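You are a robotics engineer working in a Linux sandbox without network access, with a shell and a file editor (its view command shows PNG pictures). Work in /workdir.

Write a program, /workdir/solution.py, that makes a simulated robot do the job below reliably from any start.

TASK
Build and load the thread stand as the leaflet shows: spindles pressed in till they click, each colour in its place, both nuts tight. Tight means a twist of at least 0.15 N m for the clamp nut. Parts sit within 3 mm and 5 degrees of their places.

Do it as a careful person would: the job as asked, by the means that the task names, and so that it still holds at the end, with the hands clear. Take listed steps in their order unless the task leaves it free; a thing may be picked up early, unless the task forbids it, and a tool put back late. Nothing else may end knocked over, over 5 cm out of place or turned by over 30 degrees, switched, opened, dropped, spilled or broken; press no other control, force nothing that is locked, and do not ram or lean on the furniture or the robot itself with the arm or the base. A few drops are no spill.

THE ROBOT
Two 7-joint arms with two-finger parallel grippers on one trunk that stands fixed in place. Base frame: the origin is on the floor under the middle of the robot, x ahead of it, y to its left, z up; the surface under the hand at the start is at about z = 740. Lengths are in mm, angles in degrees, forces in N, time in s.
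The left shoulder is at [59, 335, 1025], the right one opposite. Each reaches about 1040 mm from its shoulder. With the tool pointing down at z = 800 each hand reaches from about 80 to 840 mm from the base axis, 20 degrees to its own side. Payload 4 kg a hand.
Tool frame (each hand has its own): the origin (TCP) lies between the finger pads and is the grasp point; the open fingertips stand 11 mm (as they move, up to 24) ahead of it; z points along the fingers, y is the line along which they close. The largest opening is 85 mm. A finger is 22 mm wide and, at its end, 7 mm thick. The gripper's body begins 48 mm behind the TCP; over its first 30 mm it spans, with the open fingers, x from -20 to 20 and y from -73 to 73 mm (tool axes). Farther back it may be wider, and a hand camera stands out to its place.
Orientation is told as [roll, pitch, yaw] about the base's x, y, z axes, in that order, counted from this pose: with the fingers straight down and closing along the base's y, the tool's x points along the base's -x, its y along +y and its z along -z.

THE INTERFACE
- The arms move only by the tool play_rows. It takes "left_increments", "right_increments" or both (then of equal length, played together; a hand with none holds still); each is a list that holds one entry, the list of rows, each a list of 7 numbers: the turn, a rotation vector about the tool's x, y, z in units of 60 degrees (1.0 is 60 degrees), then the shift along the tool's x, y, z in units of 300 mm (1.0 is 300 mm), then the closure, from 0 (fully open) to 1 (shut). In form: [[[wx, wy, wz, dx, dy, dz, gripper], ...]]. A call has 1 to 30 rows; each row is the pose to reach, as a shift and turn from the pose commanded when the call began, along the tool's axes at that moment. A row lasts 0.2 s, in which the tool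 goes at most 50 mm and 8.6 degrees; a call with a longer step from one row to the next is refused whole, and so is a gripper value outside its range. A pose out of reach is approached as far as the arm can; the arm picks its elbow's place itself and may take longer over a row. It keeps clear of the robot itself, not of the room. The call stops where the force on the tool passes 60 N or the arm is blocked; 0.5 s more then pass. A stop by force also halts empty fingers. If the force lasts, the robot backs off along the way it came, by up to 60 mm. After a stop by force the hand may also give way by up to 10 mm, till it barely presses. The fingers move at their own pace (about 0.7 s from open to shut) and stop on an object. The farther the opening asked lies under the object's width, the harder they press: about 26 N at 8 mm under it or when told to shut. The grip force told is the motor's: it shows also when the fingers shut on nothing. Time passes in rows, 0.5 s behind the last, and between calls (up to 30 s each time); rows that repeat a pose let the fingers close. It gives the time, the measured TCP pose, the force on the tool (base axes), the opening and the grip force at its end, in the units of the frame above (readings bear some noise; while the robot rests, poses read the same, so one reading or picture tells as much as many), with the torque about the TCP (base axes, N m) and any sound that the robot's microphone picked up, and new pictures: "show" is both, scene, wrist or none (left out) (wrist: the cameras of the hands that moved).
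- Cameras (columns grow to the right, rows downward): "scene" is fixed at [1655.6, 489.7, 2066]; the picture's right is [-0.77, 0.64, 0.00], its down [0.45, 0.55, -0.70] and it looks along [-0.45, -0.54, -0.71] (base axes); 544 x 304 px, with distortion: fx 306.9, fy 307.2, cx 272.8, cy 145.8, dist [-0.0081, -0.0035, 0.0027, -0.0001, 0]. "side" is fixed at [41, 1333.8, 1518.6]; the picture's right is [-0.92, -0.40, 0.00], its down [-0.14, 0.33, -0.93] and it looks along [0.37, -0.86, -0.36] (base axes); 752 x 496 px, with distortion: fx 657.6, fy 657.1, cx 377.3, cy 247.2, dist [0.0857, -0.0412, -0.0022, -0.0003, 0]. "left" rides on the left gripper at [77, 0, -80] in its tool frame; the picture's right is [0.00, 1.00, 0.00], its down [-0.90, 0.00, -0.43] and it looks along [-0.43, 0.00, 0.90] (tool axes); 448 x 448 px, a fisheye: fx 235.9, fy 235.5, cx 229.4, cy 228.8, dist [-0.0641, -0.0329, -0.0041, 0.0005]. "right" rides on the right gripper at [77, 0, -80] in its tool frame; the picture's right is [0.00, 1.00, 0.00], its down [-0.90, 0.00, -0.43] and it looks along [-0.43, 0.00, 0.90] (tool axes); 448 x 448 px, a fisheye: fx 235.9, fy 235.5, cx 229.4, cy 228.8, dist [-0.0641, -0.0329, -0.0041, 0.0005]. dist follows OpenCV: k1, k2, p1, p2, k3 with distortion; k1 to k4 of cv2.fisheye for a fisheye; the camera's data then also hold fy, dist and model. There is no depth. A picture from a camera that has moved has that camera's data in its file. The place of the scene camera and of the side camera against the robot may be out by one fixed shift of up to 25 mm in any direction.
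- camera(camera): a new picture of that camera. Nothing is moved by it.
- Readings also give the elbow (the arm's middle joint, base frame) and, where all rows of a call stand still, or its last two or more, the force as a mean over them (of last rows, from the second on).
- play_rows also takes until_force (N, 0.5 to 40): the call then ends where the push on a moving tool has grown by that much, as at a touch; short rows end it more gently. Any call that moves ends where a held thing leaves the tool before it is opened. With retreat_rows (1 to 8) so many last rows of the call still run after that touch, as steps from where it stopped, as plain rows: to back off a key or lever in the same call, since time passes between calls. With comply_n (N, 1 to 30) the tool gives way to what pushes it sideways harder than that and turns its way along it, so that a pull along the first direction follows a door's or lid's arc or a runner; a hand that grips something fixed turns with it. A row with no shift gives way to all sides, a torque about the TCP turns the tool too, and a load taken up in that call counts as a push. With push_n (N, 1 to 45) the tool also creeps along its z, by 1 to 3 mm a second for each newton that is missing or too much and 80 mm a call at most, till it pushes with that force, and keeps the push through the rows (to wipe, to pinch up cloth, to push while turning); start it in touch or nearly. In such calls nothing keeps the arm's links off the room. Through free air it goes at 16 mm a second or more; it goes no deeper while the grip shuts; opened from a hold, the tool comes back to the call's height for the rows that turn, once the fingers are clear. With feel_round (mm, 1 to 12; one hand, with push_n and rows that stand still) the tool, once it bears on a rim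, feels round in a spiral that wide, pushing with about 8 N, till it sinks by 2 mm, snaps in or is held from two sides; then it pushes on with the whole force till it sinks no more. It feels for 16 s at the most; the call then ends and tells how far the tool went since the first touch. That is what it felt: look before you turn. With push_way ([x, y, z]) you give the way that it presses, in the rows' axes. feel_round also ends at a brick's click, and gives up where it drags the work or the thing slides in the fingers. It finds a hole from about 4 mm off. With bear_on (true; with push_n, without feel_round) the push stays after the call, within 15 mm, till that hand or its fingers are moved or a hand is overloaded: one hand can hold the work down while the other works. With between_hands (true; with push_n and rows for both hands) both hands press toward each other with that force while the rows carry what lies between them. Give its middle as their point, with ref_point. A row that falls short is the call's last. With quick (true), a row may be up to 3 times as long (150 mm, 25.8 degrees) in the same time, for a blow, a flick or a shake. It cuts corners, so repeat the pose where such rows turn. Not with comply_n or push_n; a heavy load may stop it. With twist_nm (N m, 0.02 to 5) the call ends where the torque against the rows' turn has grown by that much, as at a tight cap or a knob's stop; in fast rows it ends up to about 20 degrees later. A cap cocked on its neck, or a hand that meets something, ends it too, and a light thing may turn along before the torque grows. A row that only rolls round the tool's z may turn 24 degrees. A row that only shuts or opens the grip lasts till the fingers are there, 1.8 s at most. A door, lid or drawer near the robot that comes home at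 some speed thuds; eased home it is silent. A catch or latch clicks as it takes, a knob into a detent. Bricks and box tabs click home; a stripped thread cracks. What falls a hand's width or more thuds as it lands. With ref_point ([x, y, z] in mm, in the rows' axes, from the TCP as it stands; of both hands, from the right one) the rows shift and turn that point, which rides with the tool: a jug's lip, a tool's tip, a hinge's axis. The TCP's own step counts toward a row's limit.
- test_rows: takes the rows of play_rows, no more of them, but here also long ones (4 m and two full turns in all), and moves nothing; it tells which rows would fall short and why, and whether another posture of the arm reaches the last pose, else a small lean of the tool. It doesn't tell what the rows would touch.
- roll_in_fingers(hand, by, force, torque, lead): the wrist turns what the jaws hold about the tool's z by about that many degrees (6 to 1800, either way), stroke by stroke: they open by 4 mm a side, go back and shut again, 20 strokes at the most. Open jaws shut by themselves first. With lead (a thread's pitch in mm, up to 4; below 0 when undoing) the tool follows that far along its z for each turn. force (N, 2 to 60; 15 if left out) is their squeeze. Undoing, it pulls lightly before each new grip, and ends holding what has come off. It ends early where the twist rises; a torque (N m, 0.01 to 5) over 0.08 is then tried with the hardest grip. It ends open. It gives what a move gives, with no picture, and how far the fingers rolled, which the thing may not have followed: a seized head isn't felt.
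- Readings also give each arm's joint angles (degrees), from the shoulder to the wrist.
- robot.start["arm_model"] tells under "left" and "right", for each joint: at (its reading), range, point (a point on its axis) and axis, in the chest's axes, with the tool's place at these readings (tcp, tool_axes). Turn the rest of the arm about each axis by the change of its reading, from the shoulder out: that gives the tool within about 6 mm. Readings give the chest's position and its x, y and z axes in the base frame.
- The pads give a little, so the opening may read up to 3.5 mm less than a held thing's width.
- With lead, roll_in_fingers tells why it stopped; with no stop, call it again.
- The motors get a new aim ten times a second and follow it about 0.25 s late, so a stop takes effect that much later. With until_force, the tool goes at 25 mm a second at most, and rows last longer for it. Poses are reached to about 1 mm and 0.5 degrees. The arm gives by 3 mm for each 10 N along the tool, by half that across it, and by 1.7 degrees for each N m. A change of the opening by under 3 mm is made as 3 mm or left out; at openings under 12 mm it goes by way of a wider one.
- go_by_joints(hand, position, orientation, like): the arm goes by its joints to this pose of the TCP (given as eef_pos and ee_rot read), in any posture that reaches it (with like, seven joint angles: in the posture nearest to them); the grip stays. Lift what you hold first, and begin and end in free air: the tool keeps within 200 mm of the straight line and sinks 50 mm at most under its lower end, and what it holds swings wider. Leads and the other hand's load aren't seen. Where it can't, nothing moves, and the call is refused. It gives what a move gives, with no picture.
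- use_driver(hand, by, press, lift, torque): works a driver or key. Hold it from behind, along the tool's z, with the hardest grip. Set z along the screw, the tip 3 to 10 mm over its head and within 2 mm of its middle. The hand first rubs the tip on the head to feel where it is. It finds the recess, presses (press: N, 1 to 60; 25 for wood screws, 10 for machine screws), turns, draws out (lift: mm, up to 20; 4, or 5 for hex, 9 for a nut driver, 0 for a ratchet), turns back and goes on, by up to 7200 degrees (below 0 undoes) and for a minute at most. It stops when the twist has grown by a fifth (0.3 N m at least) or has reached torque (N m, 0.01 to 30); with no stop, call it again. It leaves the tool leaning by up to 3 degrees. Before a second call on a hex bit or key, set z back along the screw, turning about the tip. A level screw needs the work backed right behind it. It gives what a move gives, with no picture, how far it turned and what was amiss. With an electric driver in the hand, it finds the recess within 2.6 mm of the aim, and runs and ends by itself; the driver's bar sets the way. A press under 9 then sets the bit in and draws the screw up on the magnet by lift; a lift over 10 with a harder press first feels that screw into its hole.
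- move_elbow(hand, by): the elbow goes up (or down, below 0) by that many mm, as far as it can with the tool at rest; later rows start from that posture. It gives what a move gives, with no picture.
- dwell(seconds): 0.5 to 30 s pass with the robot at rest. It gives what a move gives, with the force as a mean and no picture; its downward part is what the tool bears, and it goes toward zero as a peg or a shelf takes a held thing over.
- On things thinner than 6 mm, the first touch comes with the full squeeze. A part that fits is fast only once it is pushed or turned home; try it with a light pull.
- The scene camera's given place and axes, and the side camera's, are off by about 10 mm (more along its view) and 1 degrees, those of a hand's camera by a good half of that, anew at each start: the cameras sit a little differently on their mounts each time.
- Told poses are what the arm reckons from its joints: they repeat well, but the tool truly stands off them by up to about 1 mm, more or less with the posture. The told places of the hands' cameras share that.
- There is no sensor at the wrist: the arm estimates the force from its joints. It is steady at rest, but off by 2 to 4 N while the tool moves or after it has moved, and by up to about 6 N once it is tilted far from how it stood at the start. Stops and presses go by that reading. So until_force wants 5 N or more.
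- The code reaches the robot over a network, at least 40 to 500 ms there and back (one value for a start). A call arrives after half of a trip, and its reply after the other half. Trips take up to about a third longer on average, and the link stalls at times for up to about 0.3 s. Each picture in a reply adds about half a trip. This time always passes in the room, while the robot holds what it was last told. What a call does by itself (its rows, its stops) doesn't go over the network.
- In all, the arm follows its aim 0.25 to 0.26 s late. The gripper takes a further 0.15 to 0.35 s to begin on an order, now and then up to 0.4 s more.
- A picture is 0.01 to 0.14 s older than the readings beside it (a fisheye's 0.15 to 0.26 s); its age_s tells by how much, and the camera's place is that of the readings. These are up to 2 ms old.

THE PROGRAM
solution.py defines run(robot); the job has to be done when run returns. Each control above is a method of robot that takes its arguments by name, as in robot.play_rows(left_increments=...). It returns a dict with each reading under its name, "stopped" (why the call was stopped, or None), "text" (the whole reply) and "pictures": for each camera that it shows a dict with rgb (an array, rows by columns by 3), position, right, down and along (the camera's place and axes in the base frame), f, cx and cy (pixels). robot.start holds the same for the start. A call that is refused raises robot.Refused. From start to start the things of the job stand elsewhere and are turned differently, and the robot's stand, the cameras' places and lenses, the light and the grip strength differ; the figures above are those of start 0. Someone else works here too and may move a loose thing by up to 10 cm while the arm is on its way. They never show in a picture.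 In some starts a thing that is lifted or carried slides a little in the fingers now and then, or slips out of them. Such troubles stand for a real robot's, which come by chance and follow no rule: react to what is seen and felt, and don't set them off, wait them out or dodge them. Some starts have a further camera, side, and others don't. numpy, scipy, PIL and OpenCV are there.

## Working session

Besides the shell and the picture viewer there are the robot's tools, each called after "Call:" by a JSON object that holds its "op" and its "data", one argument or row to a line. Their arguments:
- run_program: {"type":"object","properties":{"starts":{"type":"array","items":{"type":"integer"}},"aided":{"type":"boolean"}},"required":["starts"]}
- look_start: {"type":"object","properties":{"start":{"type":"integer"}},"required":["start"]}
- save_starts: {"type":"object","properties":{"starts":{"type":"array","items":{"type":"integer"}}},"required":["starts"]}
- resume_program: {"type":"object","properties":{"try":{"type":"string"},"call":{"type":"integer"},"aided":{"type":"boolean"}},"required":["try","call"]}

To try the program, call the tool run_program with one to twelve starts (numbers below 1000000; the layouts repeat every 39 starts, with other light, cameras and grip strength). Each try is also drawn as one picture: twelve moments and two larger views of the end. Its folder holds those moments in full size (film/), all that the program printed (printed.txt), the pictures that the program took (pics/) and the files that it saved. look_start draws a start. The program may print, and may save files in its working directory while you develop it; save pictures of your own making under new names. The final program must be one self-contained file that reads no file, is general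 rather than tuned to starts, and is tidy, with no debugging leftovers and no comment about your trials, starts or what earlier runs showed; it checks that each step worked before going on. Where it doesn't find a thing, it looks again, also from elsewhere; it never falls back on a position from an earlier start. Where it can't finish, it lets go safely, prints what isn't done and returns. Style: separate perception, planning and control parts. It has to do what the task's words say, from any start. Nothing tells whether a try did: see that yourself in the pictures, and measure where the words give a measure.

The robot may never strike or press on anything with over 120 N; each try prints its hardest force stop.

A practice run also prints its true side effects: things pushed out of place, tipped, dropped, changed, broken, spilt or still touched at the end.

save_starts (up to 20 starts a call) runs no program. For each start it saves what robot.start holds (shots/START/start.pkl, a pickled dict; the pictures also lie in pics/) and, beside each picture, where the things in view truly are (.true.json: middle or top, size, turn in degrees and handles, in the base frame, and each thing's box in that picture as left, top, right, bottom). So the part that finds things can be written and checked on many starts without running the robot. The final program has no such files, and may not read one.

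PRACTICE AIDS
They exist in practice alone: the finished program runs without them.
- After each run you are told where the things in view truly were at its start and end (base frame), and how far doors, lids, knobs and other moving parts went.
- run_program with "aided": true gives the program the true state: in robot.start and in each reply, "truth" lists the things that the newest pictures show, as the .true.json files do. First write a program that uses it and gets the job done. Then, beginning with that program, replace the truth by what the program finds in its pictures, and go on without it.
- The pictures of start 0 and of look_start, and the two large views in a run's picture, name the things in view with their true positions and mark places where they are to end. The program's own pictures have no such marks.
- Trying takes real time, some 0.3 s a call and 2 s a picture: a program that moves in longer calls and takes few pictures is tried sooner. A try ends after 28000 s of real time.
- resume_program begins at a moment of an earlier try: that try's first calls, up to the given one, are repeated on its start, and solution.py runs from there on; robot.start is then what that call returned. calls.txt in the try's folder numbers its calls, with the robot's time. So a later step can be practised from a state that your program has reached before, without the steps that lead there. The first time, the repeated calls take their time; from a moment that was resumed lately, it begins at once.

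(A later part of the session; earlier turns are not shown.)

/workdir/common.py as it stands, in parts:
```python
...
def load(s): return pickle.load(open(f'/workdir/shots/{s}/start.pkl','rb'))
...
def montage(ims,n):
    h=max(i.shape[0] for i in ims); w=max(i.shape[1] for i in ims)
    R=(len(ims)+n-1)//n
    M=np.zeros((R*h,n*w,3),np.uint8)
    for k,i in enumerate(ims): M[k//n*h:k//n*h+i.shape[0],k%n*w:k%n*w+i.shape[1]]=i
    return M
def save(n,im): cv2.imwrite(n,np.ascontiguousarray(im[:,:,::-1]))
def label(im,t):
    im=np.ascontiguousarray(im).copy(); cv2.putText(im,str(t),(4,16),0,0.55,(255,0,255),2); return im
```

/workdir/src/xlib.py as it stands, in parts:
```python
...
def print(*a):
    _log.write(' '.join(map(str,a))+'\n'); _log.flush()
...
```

```bash
cd /workdir; ls -la --time-style=full-iso runs/*/data.pkl; cat runs/013*/log.txt
```

```text
-rw-r--r-- 1 agent agent 14928962 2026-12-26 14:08:23.835192693 +0000 runs/013_start12/data.pkl
-rw-r--r-- 1 agent agent 14928947 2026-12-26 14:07:06.101393401 +0000 runs/013_start13/data.pkl
-rw-r--r-- 1 agent agent 14928959 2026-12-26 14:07:14.021393735 +0000 runs/013_start19/data.pkl
-rw-r--r-- 1 agent agent 14928959 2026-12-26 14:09:30.649399498 +0000 runs/013_start20/data.pkl
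-rw-r--r-- 1 agent agent 14928957 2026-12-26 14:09:33.597399622 +0000 runs/013_start21/data.pkl
-rw-r--r-- 1 agent agent 14928956 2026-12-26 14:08:14.121396270 +0000 runs/013_start23/data.pkl
-rw-r--r-- 1 agent agent 14928950 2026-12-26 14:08:19.409396493 +0000 runs/013_start3/data.pkl
-rw-r--r-- 1 agent agent 14928960 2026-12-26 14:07:21.202318115 +0000 runs/013_start31/data.pkl
-rw-r--r-- 1 agent agent 14928964 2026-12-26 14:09:18.601398990 +0000 runs/013_start33/data.pkl
-rw-r--r-- 1 agent agent 14928961 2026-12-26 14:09:37.453399785 +0000 runs/013_start5/data.pkl
-rw-r--r-- 1 agent agent 14928960 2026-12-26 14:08:19.313396489 +0000 runs/013_start6/data.pkl
-rw-r--r-- 1 agent agent 14928954 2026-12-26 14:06:53.381392865 +0000 runs/013_start9/data.pkl
cal0 right 6.7 12 [582. -15. 970.] [-0.2 -0.5  0.1] [ 13.  53. -50.  52.  38.  89. 130.] None
cal1 right 10.9 19 [ 546. -195.  927.] [-0.2 -0.8  0.4] [-31.  48. -52.  85.   6.  62.  92.] None
cal2 right 14.8 27 [449. -39. 918.] [0.3 0.1 0.7] [ 39.  36. -19.  87.  36.  71.   3.] None
cal3 right 18.5 34 [431. -35. 880.] [ 0.1 -0.4  0.2] [ 29.  33. -14.  95.  10.  53. -32.] None
sur0 right 21.6 41 [ 558. -215.  982.] [-0.2  0.  -0.3] [  6.  31. -10.  77.   6.  72. -17.] None
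sur1 right 24.2 48 [ 561. -395.  982.] [-0.2  0.2 -0.5] [-10.  30.  -4.  79.   2.  71.  -9.] None
sur2 right 26.9 54 [ 411. -455.  982.] [-0.4  0.2  0.7] [-22.  13.  -2. 105.   0.  63.   4.] None
sur3 right 31.0 62 [ 296. -482.  982.] [0.4 0.3 0.6] [-36.   1.  -3. 118.   0.  61.  92.] None
sur4 right 33.6 69 [ 465. -389.  982.] [ 0.  -0.  -0.1] [-20.  18. -15.  98.   5.  65.  78.] None
sur5 right 36.3 75 [ 355. -269.  982.] [-0.1  0.5  0.4] [-13.   5. -26. 115.   2.  61.  90.] None
cal0 left 43.4 86 [572.  23. 970.] [-0.3 -0.6  0.1] [ 11.  51. -52.  56.  38.  87.  98.] None
cal1 left 46.3 93 [579. 121. 890.] [-0.   0.4  0.1] [-23.  61. -63.  77.  23.  62. 105.] None
cal2 left 51.0 100 [447.  11. 917.] [ 0.2  0.2 -0.2] [ 39.  40. -25.  84.  40.  74.  -1.] None
cal3 left 54.8 108 [431.   5. 880.] [0.4 0.1 0.5] [ 28.  36. -20.  90.  14.  56. -38.] None
sur0 left 57.7 114 [561. 165. 982.] [-0.5 -0.1  0.1] [ 10.  33. -13.  73.   7.  74. -38.] None
sur1 left 60.6 120 [561. 365. 982.] [-0.3  0.1  0.8] [-11.  30. -11.  79.   6.  72. -15.] None
sur2 left 63.2 125 [411. 425. 982.] [-0.3 -1.2  0.2] [-23.  12.  -9. 106.   2.  62.  -2.] None
sur3 left 67.1 132 [296. 452. 982.] [ 0.2 -0.7 -0.5] [-38.  -1. -10. 120.  -0.  61.  87.] None
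sur4 left 70.0 137 [485. 362. 982.] [0.3 0.3 0. ] [-22.  22. -25.  94.  10.  66.  85.] None
sur5 left 72.7 143 [355. 239. 982.] [-0.1  0.2 -0.3] [-14.   6. -34. 114.   4.  61.  83.] None
cal0 right 13.4 20 [591.  21. 971.] [ 0.  -0.6  0.4] [ 31.  40.  -2.  63.  -0.  65. 117.] None
cal1 right 16.3 25 [605. -93. 927.] [0.2 0.  0.1] [  5.  47.  -6.  66. -28.  73. 105.] None
cal2 right 19.7 31 [495.  57. 916.] [-0.2  0.1  0.5] [66. 48. 25. 66.  6. 73. 25.] None
cal3 right 22.7 35 [481.  65. 880.] [-0.1  0.1 -0.4] [ 58.  46.  28.  72. -22.  67. -14.] None
sur0 right 25.1 40 [611. -95. 982.] [ 0.2 -0.  -0.6] [ 38.  46.  36.  55. -25.  86. -24.] None
sur1 right 27.2 44 [ 611. -295.  982.] [0.3 0.1 0.4] [ 22.  39.  37.  69. -23.  80.  -3.] None
sur2 right 29.4 48 [ 461. -395.  982.] [ 0.2 -0.2  0.5] [ 16.  18.  34. 100. -11.  66.  36.] None
sur3 right 32.2 54 [ 346. -382.  982.] [ 0.  -0.3  0.4] [ 15.   2.  26. 118.  -1.  61.  72.] None
sur4 right 34.4 59 [ 496. -282.  982.] [ 0.4  0.3 -0.6] [22. 22. 22. 93. -8. 67. 62.] None
sur5 right 36.9 63 [ 405. -169.  982.] [-0.1  0.2  0.1] [ 31.  14.   8. 103.  -2.  63.  82.] None
cal0 left 43.4 74 [622. 124. 970.] [-0.1  0.2 -0.6] [ 23.  43.   6.  56.  -4.  81. 132.] None
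cal1 left 45.9 80 [597. 235. 889.] [-0.  -0.2 -0.6] [ -8.  43.  -1.  81. -33.  65. 144.] None
cal2 left 49.7 88 [507. 104. 921.] [-0.1  0.  -0.1] [61. 39. 34. 86.  4. 63. 40.] None
cal3 left 52.7 94 [481. 105. 880.] [-0.6 -0.   0.1] [ 53.  36.  39.  96. -26.  58.  10.] None
sur0 left 55.1 99 [611. 265. 982.] [-0.5  0.2 -1. ] [ 30.  41.  47.  69. -29.  82.  -1.] None
sur1 left 57.3 104 [611. 465. 982.] [0.4 0.4 0.3] [  7.  43.  45.  65. -29.  84.  18.] None
sur2 left 59.4 112 [461. 525. 982.] [-0.3 -0.5 -0.2] [  8.  27.  51.  93. -22.  71.  32.] None
sur3 left 61.6 117 [311. 465. 982.] [ 0.3  0.5 -0.2] [ 22.   0.  52. 119.  -1.  61.  15.] None
sur4 left 64.2 123 [468. 424. 982.] [-0.1  0.1 -0.2] [ 16.  21.  40.  98. -14.  67.  58.] None
sur5 left 66.8 130 [365. 339. 982.] [-0.5  0.4  0.1] [ 24.   4.  27. 116.  -2.  61.  80.] None
cal0 right 17.0 26 [ 572. -154.  970.] [ 0.3 -0.1  0.3] [  3.  38. -31.  71.  19.  75. 117.] None
cal1 right 19.5 30 [ 547. -291.  932.] [-0.5 -0.2  0.1] [-35.  41. -36.  87.  -9.  63. 130.] None
cal2 right 23.1 36 [ 457. -133.  921.] [0.2 0.1 0.4] [39. 30. -5. 97. 28. 64. 17.] None
cal3 right 27.3 43 [ 431. -135.  880.] [-0.  -0.1  0.1] [ 28.  26.   0. 106.   0.  47. -13.] None
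sur0 right 29.9 48 [ 558. -315.  982.] [ 0.1 -0.5 -0.6] [ 6. 29.  7. 80. -3. 71.  1.] None
sur1 right 32.0 52 [ 561. -495.  982.] [-0.4 -0.2 -0.2] [-11.  33.  13.  74.  -8.  74.   9.] None
sur2 right 34.2 56 [ 411. -555.  982.] [-0.2  0.2 -0.3] [-21.  18.  16.  98.  -5.  65.  23.] None
sur3 right 36.4 61 [ 261. -535.  982.] [ 0.2  0.7 -0.4] [-31.   2.  15. 118.  -0.  61.  61.] None
sur4 right 38.5 65 [ 418. -454.  982.] [0.1 0.3 0. ] [-16.  14.   4. 103.  -1.  63.  50.] None
sur5 right 41.5 71 [ 335. -372.  982.] [ 0.  -0.2 -0.4] [-15.   1.  -6. 119.   0.  60.  98.] None
cal0 left 47.7 81 [544. -48. 970.] [-0.2 -0.7 -0.4] [ 24.  40. -27.  68.  18.  64. 100.] None
cal1 left 49.9 85 [589.  17. 888.] [-0.2  0.3 -0.1] [ -0.  56. -37.  64.  -1.  66. 114.] None
cal2 left 53.9 93 [442. -83. 913.] [ 0.3 -0.2  0.5] [61. 44.  3. 70. 22. 73.  8.] None
cal3 left 57.2 100 [431. -95. 880.] [-0.   0.2  0.2] [ 52.  42.   6.  75.  -4.  62. -31.] None
sur0 left 59.6 106 [561.  65. 982.] [ 0.3  0.2 -0.4] [ 36.  38.  16.  64. -10.  79. -36.] None
sur1 left 61.8 112 [561. 265. 982.] [ 0.4 -0.7 -0.1] [ 17.  30.  16.  80.  -8.  72. -15.] None
sur2 left 63.9 118 [411. 325. 982.] [-0.  -0.3 -0.9] [ 16.  10.  17. 108.  -3.  62. -12.] None
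sur3 left 68.9 128 [335. 362. 982.] [ 0.5 -0.1 -0.5] [  4.   0.  11. 119.  -0.  60.  97.] None
sur4 left 71.1 132 [485. 262. 982.] [-0.1  0.  -0.2] [15. 20.  8. 95. -3. 66. 84.] None
sur5 left 73.3 138 [374. 132. 982.] [ 0.7 -0.3  0.7] [ 29.  13.  -4. 104.   1.  63.  86.] None
cal0 right 13.0 21 [622.  -3. 970.] [ 0.  -0.2  0. ] [ 22.  55. -28.  37.  23.  92. 111.] None
cal1 right 15.9 27 [ 598. -145.  927.] [ 0.1 -0.4  0.2] [-15.  49. -36.  72.  -6.  66.  97.] None
cal2 right 19.3 35 [498.  10. 917.] [-0.6  0.1 -0.5] [49. 43. -3. 72. 27. 73. 14.] None
cal3 right 22.4 41 [481.  15. 880.] [ 0.6 -0.6  0.3] [ 39.  40.   0.  80.   0.  60. -24.] None
sur0 right 24.8 47 [ 611. -145.  982.] [-0.   0.1  0.2] [ 22.  40.   8.  60.  -5.  80. -30.] None
sur1 right 27.2 51 [ 611. -345.  982.] [-0.4 -0.4  0.2] [  3.  36.   9.  68.  -5.  77. -10.] None
sur2 right 29.3 56 [ 458. -425.  982.] [ 0.1 -0.2 -0.2] [-8. 17.  7. 98. -2. 64. 16.] None
sur3 right 31.9 62 [ 331. -419.  982.] [-0.2 -0.2 -0.3] [-16.   1.   3. 118.  -0.  60.  64.] None
sur4 right 34.2 67 [ 481. -319.  982.] [-0.2  0.3 -0.1] [-2. 19. -4. 96.  2. 65. 42.] None
sur5 right 36.3 72 [ 365. -219.  982.] [-0.2 -0.2 -0.2] [  6.   7. -15. 112.   2.  61.  52.] None
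cal0 left 42.9 83 [622.  74. 970.] [-0.4 -0.1 -0.2] [ 25.  46.   2.  50.  -1.  83. 126.] None
cal1 left 45.5 89 [603. 184. 887.] [ 0.3  0.  -0.4] [ -5.  46.  -6.  77. -30.  65. 135.] None
cal2 left 49.0 95 [503.  56. 919.] [-0.3 -0.3  0.6] [62. 41. 30. 81.  6. 66. 34.] None
cal3 left 52.0 101 [481.  55. 880.] [ 0.6 -0.1  0.4] [ 53.  38.  34.  90. -24.  59.   2.] None
sur0 left 54.4 106 [611. 215. 982.] [ 0.1 -0.3 -0.5] [ 32.  41.  42.  66. -27.  82.  -9.] None
sur1 left 56.7 111 [611. 415. 982.] [-0.   0.8 -0.1] [ 12.  40.  42.  67. -26.  81.  12.] None
sur2 left 58.9 115 [461. 475. 982.] [-0.4 -0.1  0. ] [ 12.  23.  46.  96. -18.  68.  23.] None
sur3 left 61.0 120 [311. 455. 982.] [0.5 0.2 0.6] [ 15.  -0.  42. 120.   0.  61.  42.] None
sur4 left 63.2 124 [461. 355. 982.] [-0.  -0.2  0.5] [ 22.  18.  35. 100. -11.  65.  31.] None
sur5 left 66.1 130 [346. 282. 982.] [-0.1  0.4 -0.1] [ 30.   2.  22. 118.  -1.  61.  52.] None
cal0 right 6.4 12 [647. -36. 979.] [ 0.4  0.4 -0.4] [ 13.  46. -32.  56.  24.  72. 141.] None
cal1 right 10.3 18 [ 655. -190.  930.] [ 0.3 -0.1 -0.4] [-16.  53. -34.  60.  -5.  72. 116.] None
cal2 right 14.4 27 [554. -36. 920.] [ 0.4 -0.2  0.4] [44. 45.  1. 67. 24. 74. 24.] None
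cal3 right 18.3 34 [531. -35. 880.] [-0.2 -0.1 -0.2] [ 34.  41.   4.  77.  -3.  61. -15.] None
sur0 right 21.4 41 [ 661. -235.  982.] [-0.4 -0.2 -0.1] [11. 45.  5. 51. -3. 84.  8.] None
sur1 right 24.0 45 [ 661. -395.  982.] [-0.6  0.2 -0.7] [-1. 44. 13. 54. -9. 83. -4.] None
sur2 right 26.7 51 [ 508. -475.  982.] [-0.8  0.1 -0.2] [-11.  25.  10.  87.  -5.  69.  22.] None
sur3 right 29.3 56 [ 361. -435.  982.] [-0.2  0.1  0.1] [-13.   6.   7. 113.  -1.  61.  35.] None
sur4 right 32.1 62 [ 511. -335.  982.] [0.3 0.1 0.4] [ 0. 22.  2. 90. -1. 67. 16.] None
sur5 right 34.8 67 [ 381. -249.  982.] [-0.2 -0.8 -0.1] [  7.   8.  -8. 111.   2.  61.  29.] None
cal0 left 42.5 79 [648.   7. 979.] [ 0.5  0.6 -0.9] [ 16.  49. -32.  51.  25.  75. 139.] None
cal1 left 46.2 86 [672. 123. 892.] [ 0.5  0.  -0.4] [-10.  60. -37.  56.   1.  69. 124.] None
cal2 left 50.6 93 [552.   7. 919.] [-0.5  0.1 -0.4] [46. 47.  1. 64. 24. 76. 23.] None
cal3 left 54.4 100 [531.   5. 880.] [ 0.2 -0.2 -0.1] [ 37.  44.   4.  73.  -3.  64. -17.] None
sur0 left 57.5 105 [661. 205. 982.] [ 0.1 -0.2 -0.5] [13. 46.  4. 50. -3. 85.  5.] None
sur1 left 60.1 111 [661. 365. 982.] [ 0.2  0.1 -0.1] [ 1. 44. 10. 54. -7. 83. -8.] None
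sur2 left 62.9 116 [508. 445. 982.] [0.1 0.  0. ] [-10.  24.   8.  88.  -4.  68.  18.] None
sur3 left 65.4 121 [361. 405. 982.] [ 0.5 -0.2  0.3] [-10.   5.   4. 114.  -0.  61.  30.] None
sur4 left 68.1 126 [511. 305. 982.] [ 0.1 -0.5 -0.4] [ 3. 23. -1. 90.  0. 67. 12.] None
sur5 left 70.7 132 [381. 219. 982.] [-0.1  0.4  0.3] [  9.   9. -11. 109.   2.  62.  24.] None
cal0 right 6.5 12 [ 694. -129.  980.] [-0.4 -0.2  0.1] [ -4.  57. -66.  52.  55.  84. 138.] None
cal1 right 9.7 18 [ 701. -281.  941.] [-0.  -0.2  0.5] [-30.  68. -74.  50.  34.  81. 120.] None
cal2 right 14.0 27 [ 613. -130.  924.] [ 0.2  0.2 -0.1] [ 16.  52. -38.  62.  51.  88.  21.] None
cal3 right 17.6 33 [ 581. -135.  880.] [ 0.7 -0.1 -0.1] [  1.  47. -37.  76.  29.  66. -26.] None
sur0 right 20.2 40 [ 667. -296.  963.] [ 0.6 -0.2  0. ] [-14.  40. -33.  71.  25.  64. -34.] None
sur1 right 22.7 46 [ 668. -485.  962.] [ 0.5 -0.  -0.2] [-30.  43. -32.  66.  25.  66. -16.] None
sur2 right 24.9 51 [ 561. -555.  982.] [-0.3 -0.  -0.7] [-42.  40. -34.  68.  21.  78.  -5.] None
sur3 right 27.1 57 [ 408. -515.  982.] [-0.3  0.1  0.1] [-60.  21. -43. 100.  16.  66.  12.] None
sur4 right 30.2 63 [ 581. -469.  982.] [ 0.3 -0.2  0. ] [-38.  42. -48.  70.  30.  81.  38.] None
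sur5 right 32.6 68 [ 465. -369.  982.] [ 0.3 -0.3  0.2] [-48.  30. -63.  97.  28.  71.  53.] None
cal0 left 39.6 80 [661. -30. 967.] [ 0.8  0.8 -0.7] [ 19.  45. -24.  62.  18.  55. 109.] None
cal1 left 43.0 86 [693.  39. 884.] [0.3 0.2 0. ] [  4.  66. -28.  38.  -6.  77.  91.] None
cal2 left 46.5 92 [578. -70. 902.] [ 0.  -0.3 -0.1] [52. 49.  6. 64. 24. 62. 16.] None
cal3 left 50.1 98 [581. -95. 880.] [ 0.6  0.5 -0.2] [ 40.  59.   5.  40.  -4.  80. -22.] None
sur0 left 52.7 105 [669.  79. 965.] [ 0.2 -0.3  0.3] [ 28.  44.  13.  58. -10.  68. -32.] None
sur1 left 55.4 110 [708. 285. 982.] [-0.3  0.1 -0.9] [ 6. 52.  9. 36. -8. 92. -1.] None
sur2 left 57.8 116 [568. 384. 982.] [-0.2 -0.3  0.3] [-5. 30.  2. 78. -1. 72. 37.] None
sur3 left 60.2 121 [446. 352. 982.] [-0.4 -0.4  0.2] [ -8.  15.  -5. 102.   2.  63.  62.] None
sur4 left 62.7 125 [581. 239. 982.] [ 0.4 -0.6 -0.1] [ 7. 33. -4. 73.  2. 74. 34.] None
sur5 left 65.1 131 [465. 139. 982.] [ 0.2 -0.2 -0.2] [ 16.  23. -14.  90.   6.  68.  45.] None
cal0 right 14.8 23 [ 572. -104.  970.] [ 0.  -0.4 -0.3] [ 14.  39. -19.  67.  12.  76. 118.] None
cal1 right 17.3 28 [ 557. -240.  930.] [ 0.  -0.5  0.1] [-23.  40. -26.  84. -16.  65. 129.] None
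cal2 right 20.9 35 [453. -86. 919.] [-0.5 -0.3  0.5] [51. 32.  6. 93. 23. 63. 18.] None
cal3 right 23.8 44 [431. -85. 880.] [-0.1  0.1 -0.3] [ 40.  29.  10. 101.  -6.  50. -12.] None
sur0 right 26.1 50 [ 561. -245.  982.] [-0.2 -0.9 -0.3] [ 22.  30.  21.  79. -11.  72. -15.] None
sur1 right 28.2 55 [ 561. -445.  982.] [-0.3  0.2  0.2] [ -0.  31.  22.  77. -12.  74.   8.] None
sur2 right 30.3 61 [ 411. -505.  982.] [-0.7  0.4  0. ] [ -8.  15.  24. 102.  -7.  64.  19.] None
sur3 right 33.3 67 [ 281. -519.  982.] [-0.3  0.4 -0.1] [-20.   2.  21. 118.  -0.  60.  87.] None
sur4 right 35.4 74 [ 446. -432.  982.] [-0.1  0.6 -0.2] [ -5.  16.  13. 100.  -4.  64.  79.] None
sur5 right 37.9 79 [ 355. -319.  982.] [-0.2 -0.4  0.2] [  2.   3.   0. 117.  -0.  60. 103.] None
cal0 left 44.3 89 [572. -27. 970.] [ 0.3  0.4 -0.8] [ 27.  49. -22.  47.  17.  86. 107.] None
cal1 left 46.6 93 [585.  69. 889.] [ 0.1 -0.1  0.6] [ -6.  53. -35.  71.  -4.  63. 120.] None
cal2 left 50.5 100 [444. -36. 915.] [ 0.6 -0.1  0.4] [60. 40.  6. 78. 21. 69. 11.] None
cal3 left 54.0 106 [431. -45. 880.] [-0.2  0.2  0.1] [ 51.  38.  10.  84.  -7.  58. -24.] None
sur0 left 56.4 112 [561. 115. 982.] [-0.3 -0.2  0. ] [ 33.  35.  18.  70. -11.  76. -30.] None
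sur1 left 58.7 117 [561. 315. 982.] [-0.6  0.2 -0.7] [ 14.  29.  21.  81. -11.  72.  -8.] None
sur2 left 60.8 121 [408. 395. 982.] [-0.3  0.2  0.4] [  6.  10.  20. 108.  -4.  62.  16.] None
sur3 left 65.2 128 [335. 412. 982.] [-0.3 -0.2 -0.2] [ -4.   1.  14. 118.  -0.  61. 107.] None
sur4 left 67.3 132 [485. 312. 982.] [-0.4 -0.6 -0.5] [ 9. 19.  9. 95. -3. 66. 91.] None
sur5 left 69.4 136 [374. 182. 982.] [-0.4  0.3  0. ] [ 22.  10.  -3. 109.   0.  62.  94.] None
cal0 right 19.3 27 [ 636. -121.  975.] [ 0.5 -0.  -0.1] [-10.  55. -73.  68.  57.  80.  97.] None
cal1 right 22.2 32 [ 647. -241.  932.] [-0.1  0.2  1. ] [-34.  68. -80.  64.  38.  77.  94.] None
cal2 right 26.1 40 [558. -83. 922.] [ 0.4 -0.6  0.5] [ 17.  51. -46.  71.  55.  88.   9.] None
cal3 right 29.4 46 [531. -85. 880.] [-0.3 -0.5  0.1] [  4.  46. -44.  82.  34.  65. -38.] None
sur0 right 32.0 51 [ 661. -245.  982.] [ 0.1 -0.4  0.2] [ -6.  49. -37.  50.  27.  88. -37.] None
sur1 right 34.3 56 [ 661. -445.  982.] [-0.3  0.4 -0.3] [-25.  50. -39.  49.  29.  88. -19.] None
sur2 right 36.6 60 [ 511. -505.  982.] [0.1 0.8 0. ] [-48.  33. -44.  83.  23.  73. -14.] None
sur3 right 38.9 65 [ 361. -445.  982.] [-0.1 -0.4 -0.3] [-66.  12. -52. 111.  10.  62.  -5.] None
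sur4 right 41.6 70 [ 518. -404.  982.] [ 0.7  0.4 -0.4] [-42.  35. -55.  86.  29.  74.  14.] None
sur5 right 44.2 76 [ 361. -265.  982.] [-0.4  0.1  0.2] [-43.  12. -64. 113.  12.  62. -11.] None
cal0 left 51.8 88 [640.  -3. 972.] [-0.9 -0.4 -0.7] [ 17.  49. -32.  53.  25.  73. 108.] None
cal1 left 54.3 93 [677.  71. 891.] [-0.2 -0.5 -0. ] [ -5.  64. -43.  48.   7.  73. 117.] None
cal2 left 58.2 102 [549. -40. 917.] [-0.3 -0.3 -0.7] [47. 51. -5. 56. 28. 80. 19.] None
cal3 left 61.7 111 [531. -45. 880.] [-0.2  0.4  0. ] [ 37.  48.  -3.  65.   2.  68. -25.] None
sur0 left 64.5 119 [658. 135. 982.] [ 0.   0.3 -0.4] [ 18.  48.   1.  44.  -1.  87. -17.] None
sur1 left 66.8 124 [661. 315. 982.] [-0.6  0.3  0.3] [  3.  43.   4.  54.  -3.  83. -15.] None
sur2 left 69.1 129 [511. 375. 982.] [-0.6 -0.2 -0.1] [-3. 23.  4. 90. -2. 67. -8.] None
sur3 left 71.4 136 [361. 315. 982.] [-0.6  0.   0.5] [  4.   3.   1. 116.  -0.  61. -17.] None
sur4 left 73.8 141 [511. 255. 982.] [-0.4 -0.1 -0.4] [ 6. 23. -5. 89.  2. 68.  4.] None
sur5 left 76.1 146 [381. 169. 982.] [0.1 0.4 0.3] [ 14.  12. -15. 106.   4.  63.  15.] None
cal0 right 6.0 11 [647. -36. 979.] [-0.1 -0.6  0.2] [ 10.  48. -39.  56.  30.  73. 138.] None
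cal1 right 9.9 17 [ 655. -190.  930.] [ 0.1 -0.7 -0.2] [-18.  55. -40.  60.   1.  72. 112.] None
cal2 right 13.5 24 [554. -36. 920.] [0.1 0.2 0.6] [41. 45. -5. 67. 28. 76. 22.] None
cal3 right 16.8 31 [531. -35. 880.] [-0.2  0.1 -0.5] [ 31.  42.  -2.  77.   1.  61. -18.] None
sur0 right 19.5 37 [ 661. -235.  982.] [-0.2 -0.5 -0.1] [ 8. 45. -1. 51.  1. 84.  6.] None
sur1 right 21.8 41 [ 661. -395.  982.] [0.5 0.1 0.3] [-4. 44.  5. 53. -4. 84. -6.] None
sur2 right 24.1 46 [ 508. -475.  982.] [ 0.1  0.  -0.1] [-17.  25.   2.  86.  -1.  69.  19.] None
sur3 right 26.2 51 [ 361. -435.  982.] [0.1 0.1 0.5] [-20.   6.  -0. 113.   0.  61.  34.] None
sur4 right 28.6 56 [ 511. -335.  982.] [0.4 0.2 0.1] [-4. 23. -6. 90.  2. 67. 14.] None
sur5 right 30.9 61 [ 381. -249.  982.] [-0.1 -0.3  0. ] [  0.   8. -15. 111.   2.  61.  28.] None
cal0 left 38.0 73 [648.   7. 979.] [-0.1 -0.   0. ] [ 10.  54. -53.  50.  43.  79. 131.] None
cal1 left 41.1 80 [671. 123. 892.] [ 0.3 -0.3 -0.1] [-16.  66. -60.  55.  22.  71. 112.] None
cal2 left 45.4 86 [552.   7. 919.] [ 0.2 -0.6 -0. ] [ 35.  49. -23.  62.  40.  82.  13.] None
cal3 left 48.9 93 [531.   5. 880.] [-0.  -0.  -0.1] [ 24.  45. -20.  72.  15.  65. -30.] None
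sur0 left 51.6 98 [658. 185. 982.] [-0.1 -0.6  0.2] [  7.  47. -17.  48.  13.  86. -20.] None
sur1 left 54.0 103 [661. 365. 982.] [0.5 0.1 0.4] [ -9.  44. -13.  53.   9.  84. -17.] None
sur2 left 56.3 107 [508. 445. 982.] [ 0.3 -0.2  0. ] [-27.  26. -19.  87.   9.  68.   6.] None
sur3 left 58.4 112 [361. 405. 982.] [ 0.1  0.2 -0.4] [-35.   6. -23. 114.   3.  61.  26.] None
sur4 left 60.7 117 [531. 339. 982.] [ 0.3  0.1 -0.3] [-21.  28. -30.  86.  15.  70.  34.] None
sur5 left 63.0 121 [415. 239. 982.] [ 0.   0.9 -0.1] [-19.  16. -42. 104.  12.  64.  48.] None
cal0 right 15.1 23 [ 572. -154.  970.] [0.1 0.1 0. ] [  4.  38. -28.  71.  18.  75. 118.] None
cal1 right 17.8 29 [ 547. -291.  932.] [-0.1 -0.2  0.2] [-34.  40. -35.  86. -10.  63. 130.] None
cal2 right 21.4 36 [ 457. -133.  921.] [0.2 0.2 0.3] [40. 30. -4. 97. 28. 64. 17.] None
cal3 right 25.7 44 [ 431. -135.  880.] [ 0.2 -0.1 -0.2] [ 28.  26.   1. 106.  -1.  48. -12.] None
sur0 right 28.1 49 [ 561. -295.  982.] [-0.5 -0.5 -0.4] [ 10.  29.  11.  80.  -6.  71. -14.] None
sur1 right 30.3 54 [ 561. -495.  982.] [-0.8 -0.2  0.1] [-10.  32.  15.  75.  -8.  74.  10.] None
sur2 right 32.6 61 [ 411. -555.  982.] [-0.2  0.4  0.4] [-20.  18.  17.  97.  -5.  66.  24.] None
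sur3 right 34.8 65 [ 261. -535.  982.] [-0.   0.7 -0.5] [-30.   1.  16. 118.  -0.  61.  61.] None
sur4 right 37.1 70 [ 418. -454.  982.] [0.2 0.6 0.6] [-15.  13.   5. 103.  -1.  63.  50.] None
sur5 right 40.2 76 [ 335. -372.  982.] [-0.2 -0.2  0. ] [-14.   1.  -5. 119.   0.  60.  99.] None
cal0 left 46.5 85 [544. -48. 970.] [-0.2 -0.5  0.2] [ 21.  41. -31.  68.  22.  65.  98.] None
cal1 left 48.9 90 [589.  17. 888.] [0.5 0.3 0.1] [ -2.  58. -41.  64.   2.  65. 111.] None
cal2 left 53.0 97 [442. -83. 913.] [-0.4 -0.2 -0.2] [59. 44. -1. 70. 25. 74.  6.] None
cal3 left 56.2 102 [431. -95. 880.] [0.5 0.2 0.4] [ 50.  43.   2.  75.  -2.  63. -32.] None
sur0 left 58.6 108 [561.  65. 982.] [ 0.1  0.6 -0.4] [ 33.  38.  10.  64.  -6.  78. -39.] None
sur1 left 60.9 112 [561. 265. 982.] [0.3 0.1 0.1] [ 14.  29.  11.  80.  -6.  72. -18.] None
sur2 left 63.1 116 [411. 325. 982.] [ 0.7  0.5 -0.4] [ 10.  10.  12. 108.  -3.  62. -12.] None
sur3 left 67.5 124 [335. 362. 982.] [ 1.  -0.1 -0.3] [ -2.   0.   4. 119.   0.  61.  97.] None
sur4 left 69.8 128 [485. 262. 982.] [ 0.1 -0.5  0.3] [10. 20.  1. 94. -0. 66. 82.] None
sur5 left 72.0 133 [374. 132. 982.] [ 0.1  0.  -0.8] [ 23.  13. -11. 105.   3.  62.  85.] None
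cal0 right 6.7 12 [582. -15. 970.] [ 0.3  0.1 -0.4] [ 15.  52. -46.  51.  34.  88. 131.] None
cal1 right 10.6 19 [ 546. -195.  927.] [-0.1 -0.2 -0. ] [-28.  45. -46.  85.  -0.  62.  97.] None
cal2 right 14.2 28 [449. -39. 918.] [ 0.1 -0.2  0.1] [ 43.  36. -14.  88.  33.  70.   5.] None
cal3 right 17.7 35 [431. -35. 880.] [0.3 0.4 0.1] [ 33.  33.  -9.  95.   6.  53. -29.] None
sur0 right 20.5 44 [ 558. -215.  982.] [-0.1 -0.2 -0.9] [ 11.  31.  -4.  77.   2.  72. -14.] None
sur1 right 22.9 49 [ 561. -395.  982.] [-0.5 -0.5  0. ] [-6. 29.  2. 79. -1. 71. -6.] None
sur2 right 25.2 55 [ 411. -455.  982.] [-0.7 -0.6 -0.1] [-17.  13.   4. 105.  -1.  63.   6.] None
sur3 right 28.8 63 [ 296. -482.  982.] [ 0.3 -0.   0.2] [-30.   1.   3. 118.  -0.  61.  93.] None
sur4 right 31.1 68 [ 465. -389.  982.] [-0.3  0.6  0. ] [-16.  18. -10.  98.   4.  65.  80.] None
sur5 right 33.5 74 [ 355. -269.  982.] [-0.   0.4 -0.5] [ -8.   4. -20. 115.   2.  60.  91.] None
cal0 left 40.1 85 [572.  23. 970.] [-0.3 -0.6  0.1] [ 12.  51. -51.  55.  37.  87.  99.] None
cal1 left 42.7 91 [579. 121. 890.] [-0.1 -0.7 -0.5] [-23.  60. -63.  77.  23.  62. 106.] None
cal2 left 47.1 98 [447.  11. 917.] [-0.3 -0.3  0.2] [ 40.  39. -23.  84.  38.  74.  -0.] None
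cal3 left 50.4 105 [431.   5. 880.] [-0.2  0.7  0.5] [ 29.  36. -19.  91.  14.  55. -38.] None
sur0 left 53.0 110 [561. 165. 982.] [ 0.4 -0.2 -0.2] [ 12.  33. -11.  73.   6.  74. -38.] None
sur1 left 55.5 115 [561. 365. 982.] [ 0.6  0.  -0.1] [-10.  30. -10.  79.   5.  72. -15.] None
sur2 left 57.9 120 [411. 425. 982.] [-0.1 -0.6  0. ] [-22.  12.  -9. 106.   2.  62.  -2.] None
sur3 left 61.4 127 [296. 452. 982.] [ 0.1 -0.6 -0.6] [-37.  -1.  -9. 120.  -0.  61.  88.] None
sur4 left 63.9 132 [485. 362. 982.] [ 0.2  0.1 -0.3] [-21.  21. -24.  94.  10.  66.  85.] None
sur5 left 66.2 137 [355. 239. 982.] [-0.1  0.2 -0.8] [-13.   7. -33. 114.   4.  61.  83.] None
cal0 right 7.2 12 [622.  -3. 970.] [ 0.4  0.1 -0.5] [ 22.  55. -30.  36.  24.  92. 111.] None
cal1 right 10.3 17 [ 598. -145.  927.] [-0.2 -0.3  0.3] [-15.  49. -37.  72.  -4.  66.  96.] None
cal2 right 13.5 22 [498.  10. 917.] [0.4 0.3 1.3] [48. 43. -5. 72. 28. 74. 14.] None
cal3 right 16.7 27 [481.  15. 880.] [0.1 0.2 0.6] [ 39.  40.  -1.  79.   1.  61. -25.] None
sur0 right 19.3 33 [ 608. -165.  982.] [-0.9 -0.5 -0.3] [ 18.  39.   3.  62.  -2.  79. -16.] None
sur1 right 21.6 36 [ 611. -345.  982.] [-0.6 -0.2 -0.2] [  2.  36.   7.  68.  -4.  76. -10.] None
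sur2 right 23.8 40 [ 458. -425.  982.] [-0.3 -0.3 -0.4] [-10.  17.   5.  98.  -2.  65.  15.] None
sur3 right 26.4 46 [ 331. -419.  982.] [ 0.  -0.5 -0.8] [-18.   2.   1. 118.  -0.  60.  64.] None
sur4 right 28.6 50 [ 481. -319.  982.] [-0.4  0.2 -0.4] [-3. 19. -6. 96.  2. 65. 42.] None
sur5 right 30.8 54 [ 365. -219.  982.] [-0.7 -0.3 -0.4] [  5.   7. -16. 112.   2.  61.  53.] None
cal0 left 37.3 64 [622.  74. 970.] [-0.4 -0.4 -0.5] [ 11.  51. -36.  49.  28.  87. 112.] None
cal1 left 39.7 69 [619. 173. 893.] [-0.7 -0.3 -0.3] [-23.  56. -48.  72.   8.  62. 122.] None
cal2 left 43.6 76 [503.  56. 920.] [-0.1  0.1  0.7] [40. 39. -9. 80. 30. 71. 15.] None
cal3 left 47.5 83 [481.  55. 880.] [ 0.4  0.1 -0.2] [ 30.  36.  -4.  89.   3.  55. -21.] None
sur0 left 50.1 88 [608. 235. 982.] [ 0.1  0.3 -0.4] [10. 36.  0. 67. -0. 77. -9.] None
sur1 left 52.5 94 [611. 415. 982.] [-0.1  0.   0. ] [-6. 37.  5. 66. -3. 77. -4.] None
sur2 left 54.7 100 [458. 495. 982.] [0.3 0.1 0. ] [-21.  20.   3.  94.  -1.  66.  24.] None
sur3 left 56.7 104 [311. 455. 982.] [ 0.1 -0.4 -0.3] [-25.   1.   2. 118.   0.  61.  42.] None
sur4 left 58.9 112 [468. 374. 982.] [-0.1 -0.3  0.3] [-11.  18.  -7.  98.   2.  64.  34.] None
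sur5 left 61.1 118 [346. 282. 982.] [-0.6  0.7  0. ] [ -6.   3. -16. 117.   1.  61.  50.] None
```

```bash
cd /workdir; cat >> common.py <<'EOF'
DS=[3,5,6,9,12,13,19,20,21,31,33,23]
def data(s): return pickle.load(open(glob.glob(f'/workdir/runs/*_start{s}/data.pkl')[0],'rb'))
EOF
python3 -c "
from common import *
ims=[]
for s in DS:
    D=data(s); sh=[x for x in D['shots'] if x['tag']=='sur4' and x['hand']=='right'][0]
    ims.append(label(sh['pic']['rgb'][::-1,::-1],s))
save('v/a.png',montage(ims,4))
ims=[]
for s in DS:
    D=data(s); sh=[x for x in D['shots'] if x['tag']=='sur4' and x['hand']=='left'][0]
    ims.append(label(sh['pic']['rgb'][::-1,::-1],s))
save('v/b.png',montage(ims,4))
for s in DS:
    D=data(s); T={}
    for sh in D['shots']:
        for t in sh['truth']:
            if 'nut' in t['name']: T[tuple(t['centre'])]=t['tilt']
    print(s,T)
"
```

```text
3 {}
5 {}
6 {}
9 {}
12 {}
13 {(472.0, -310.0, 758.0): 0}
19 {}
20 {}
21 {}
31 {}
33 {}
23 {(532.0, -319.0, 758.0): 0}
```

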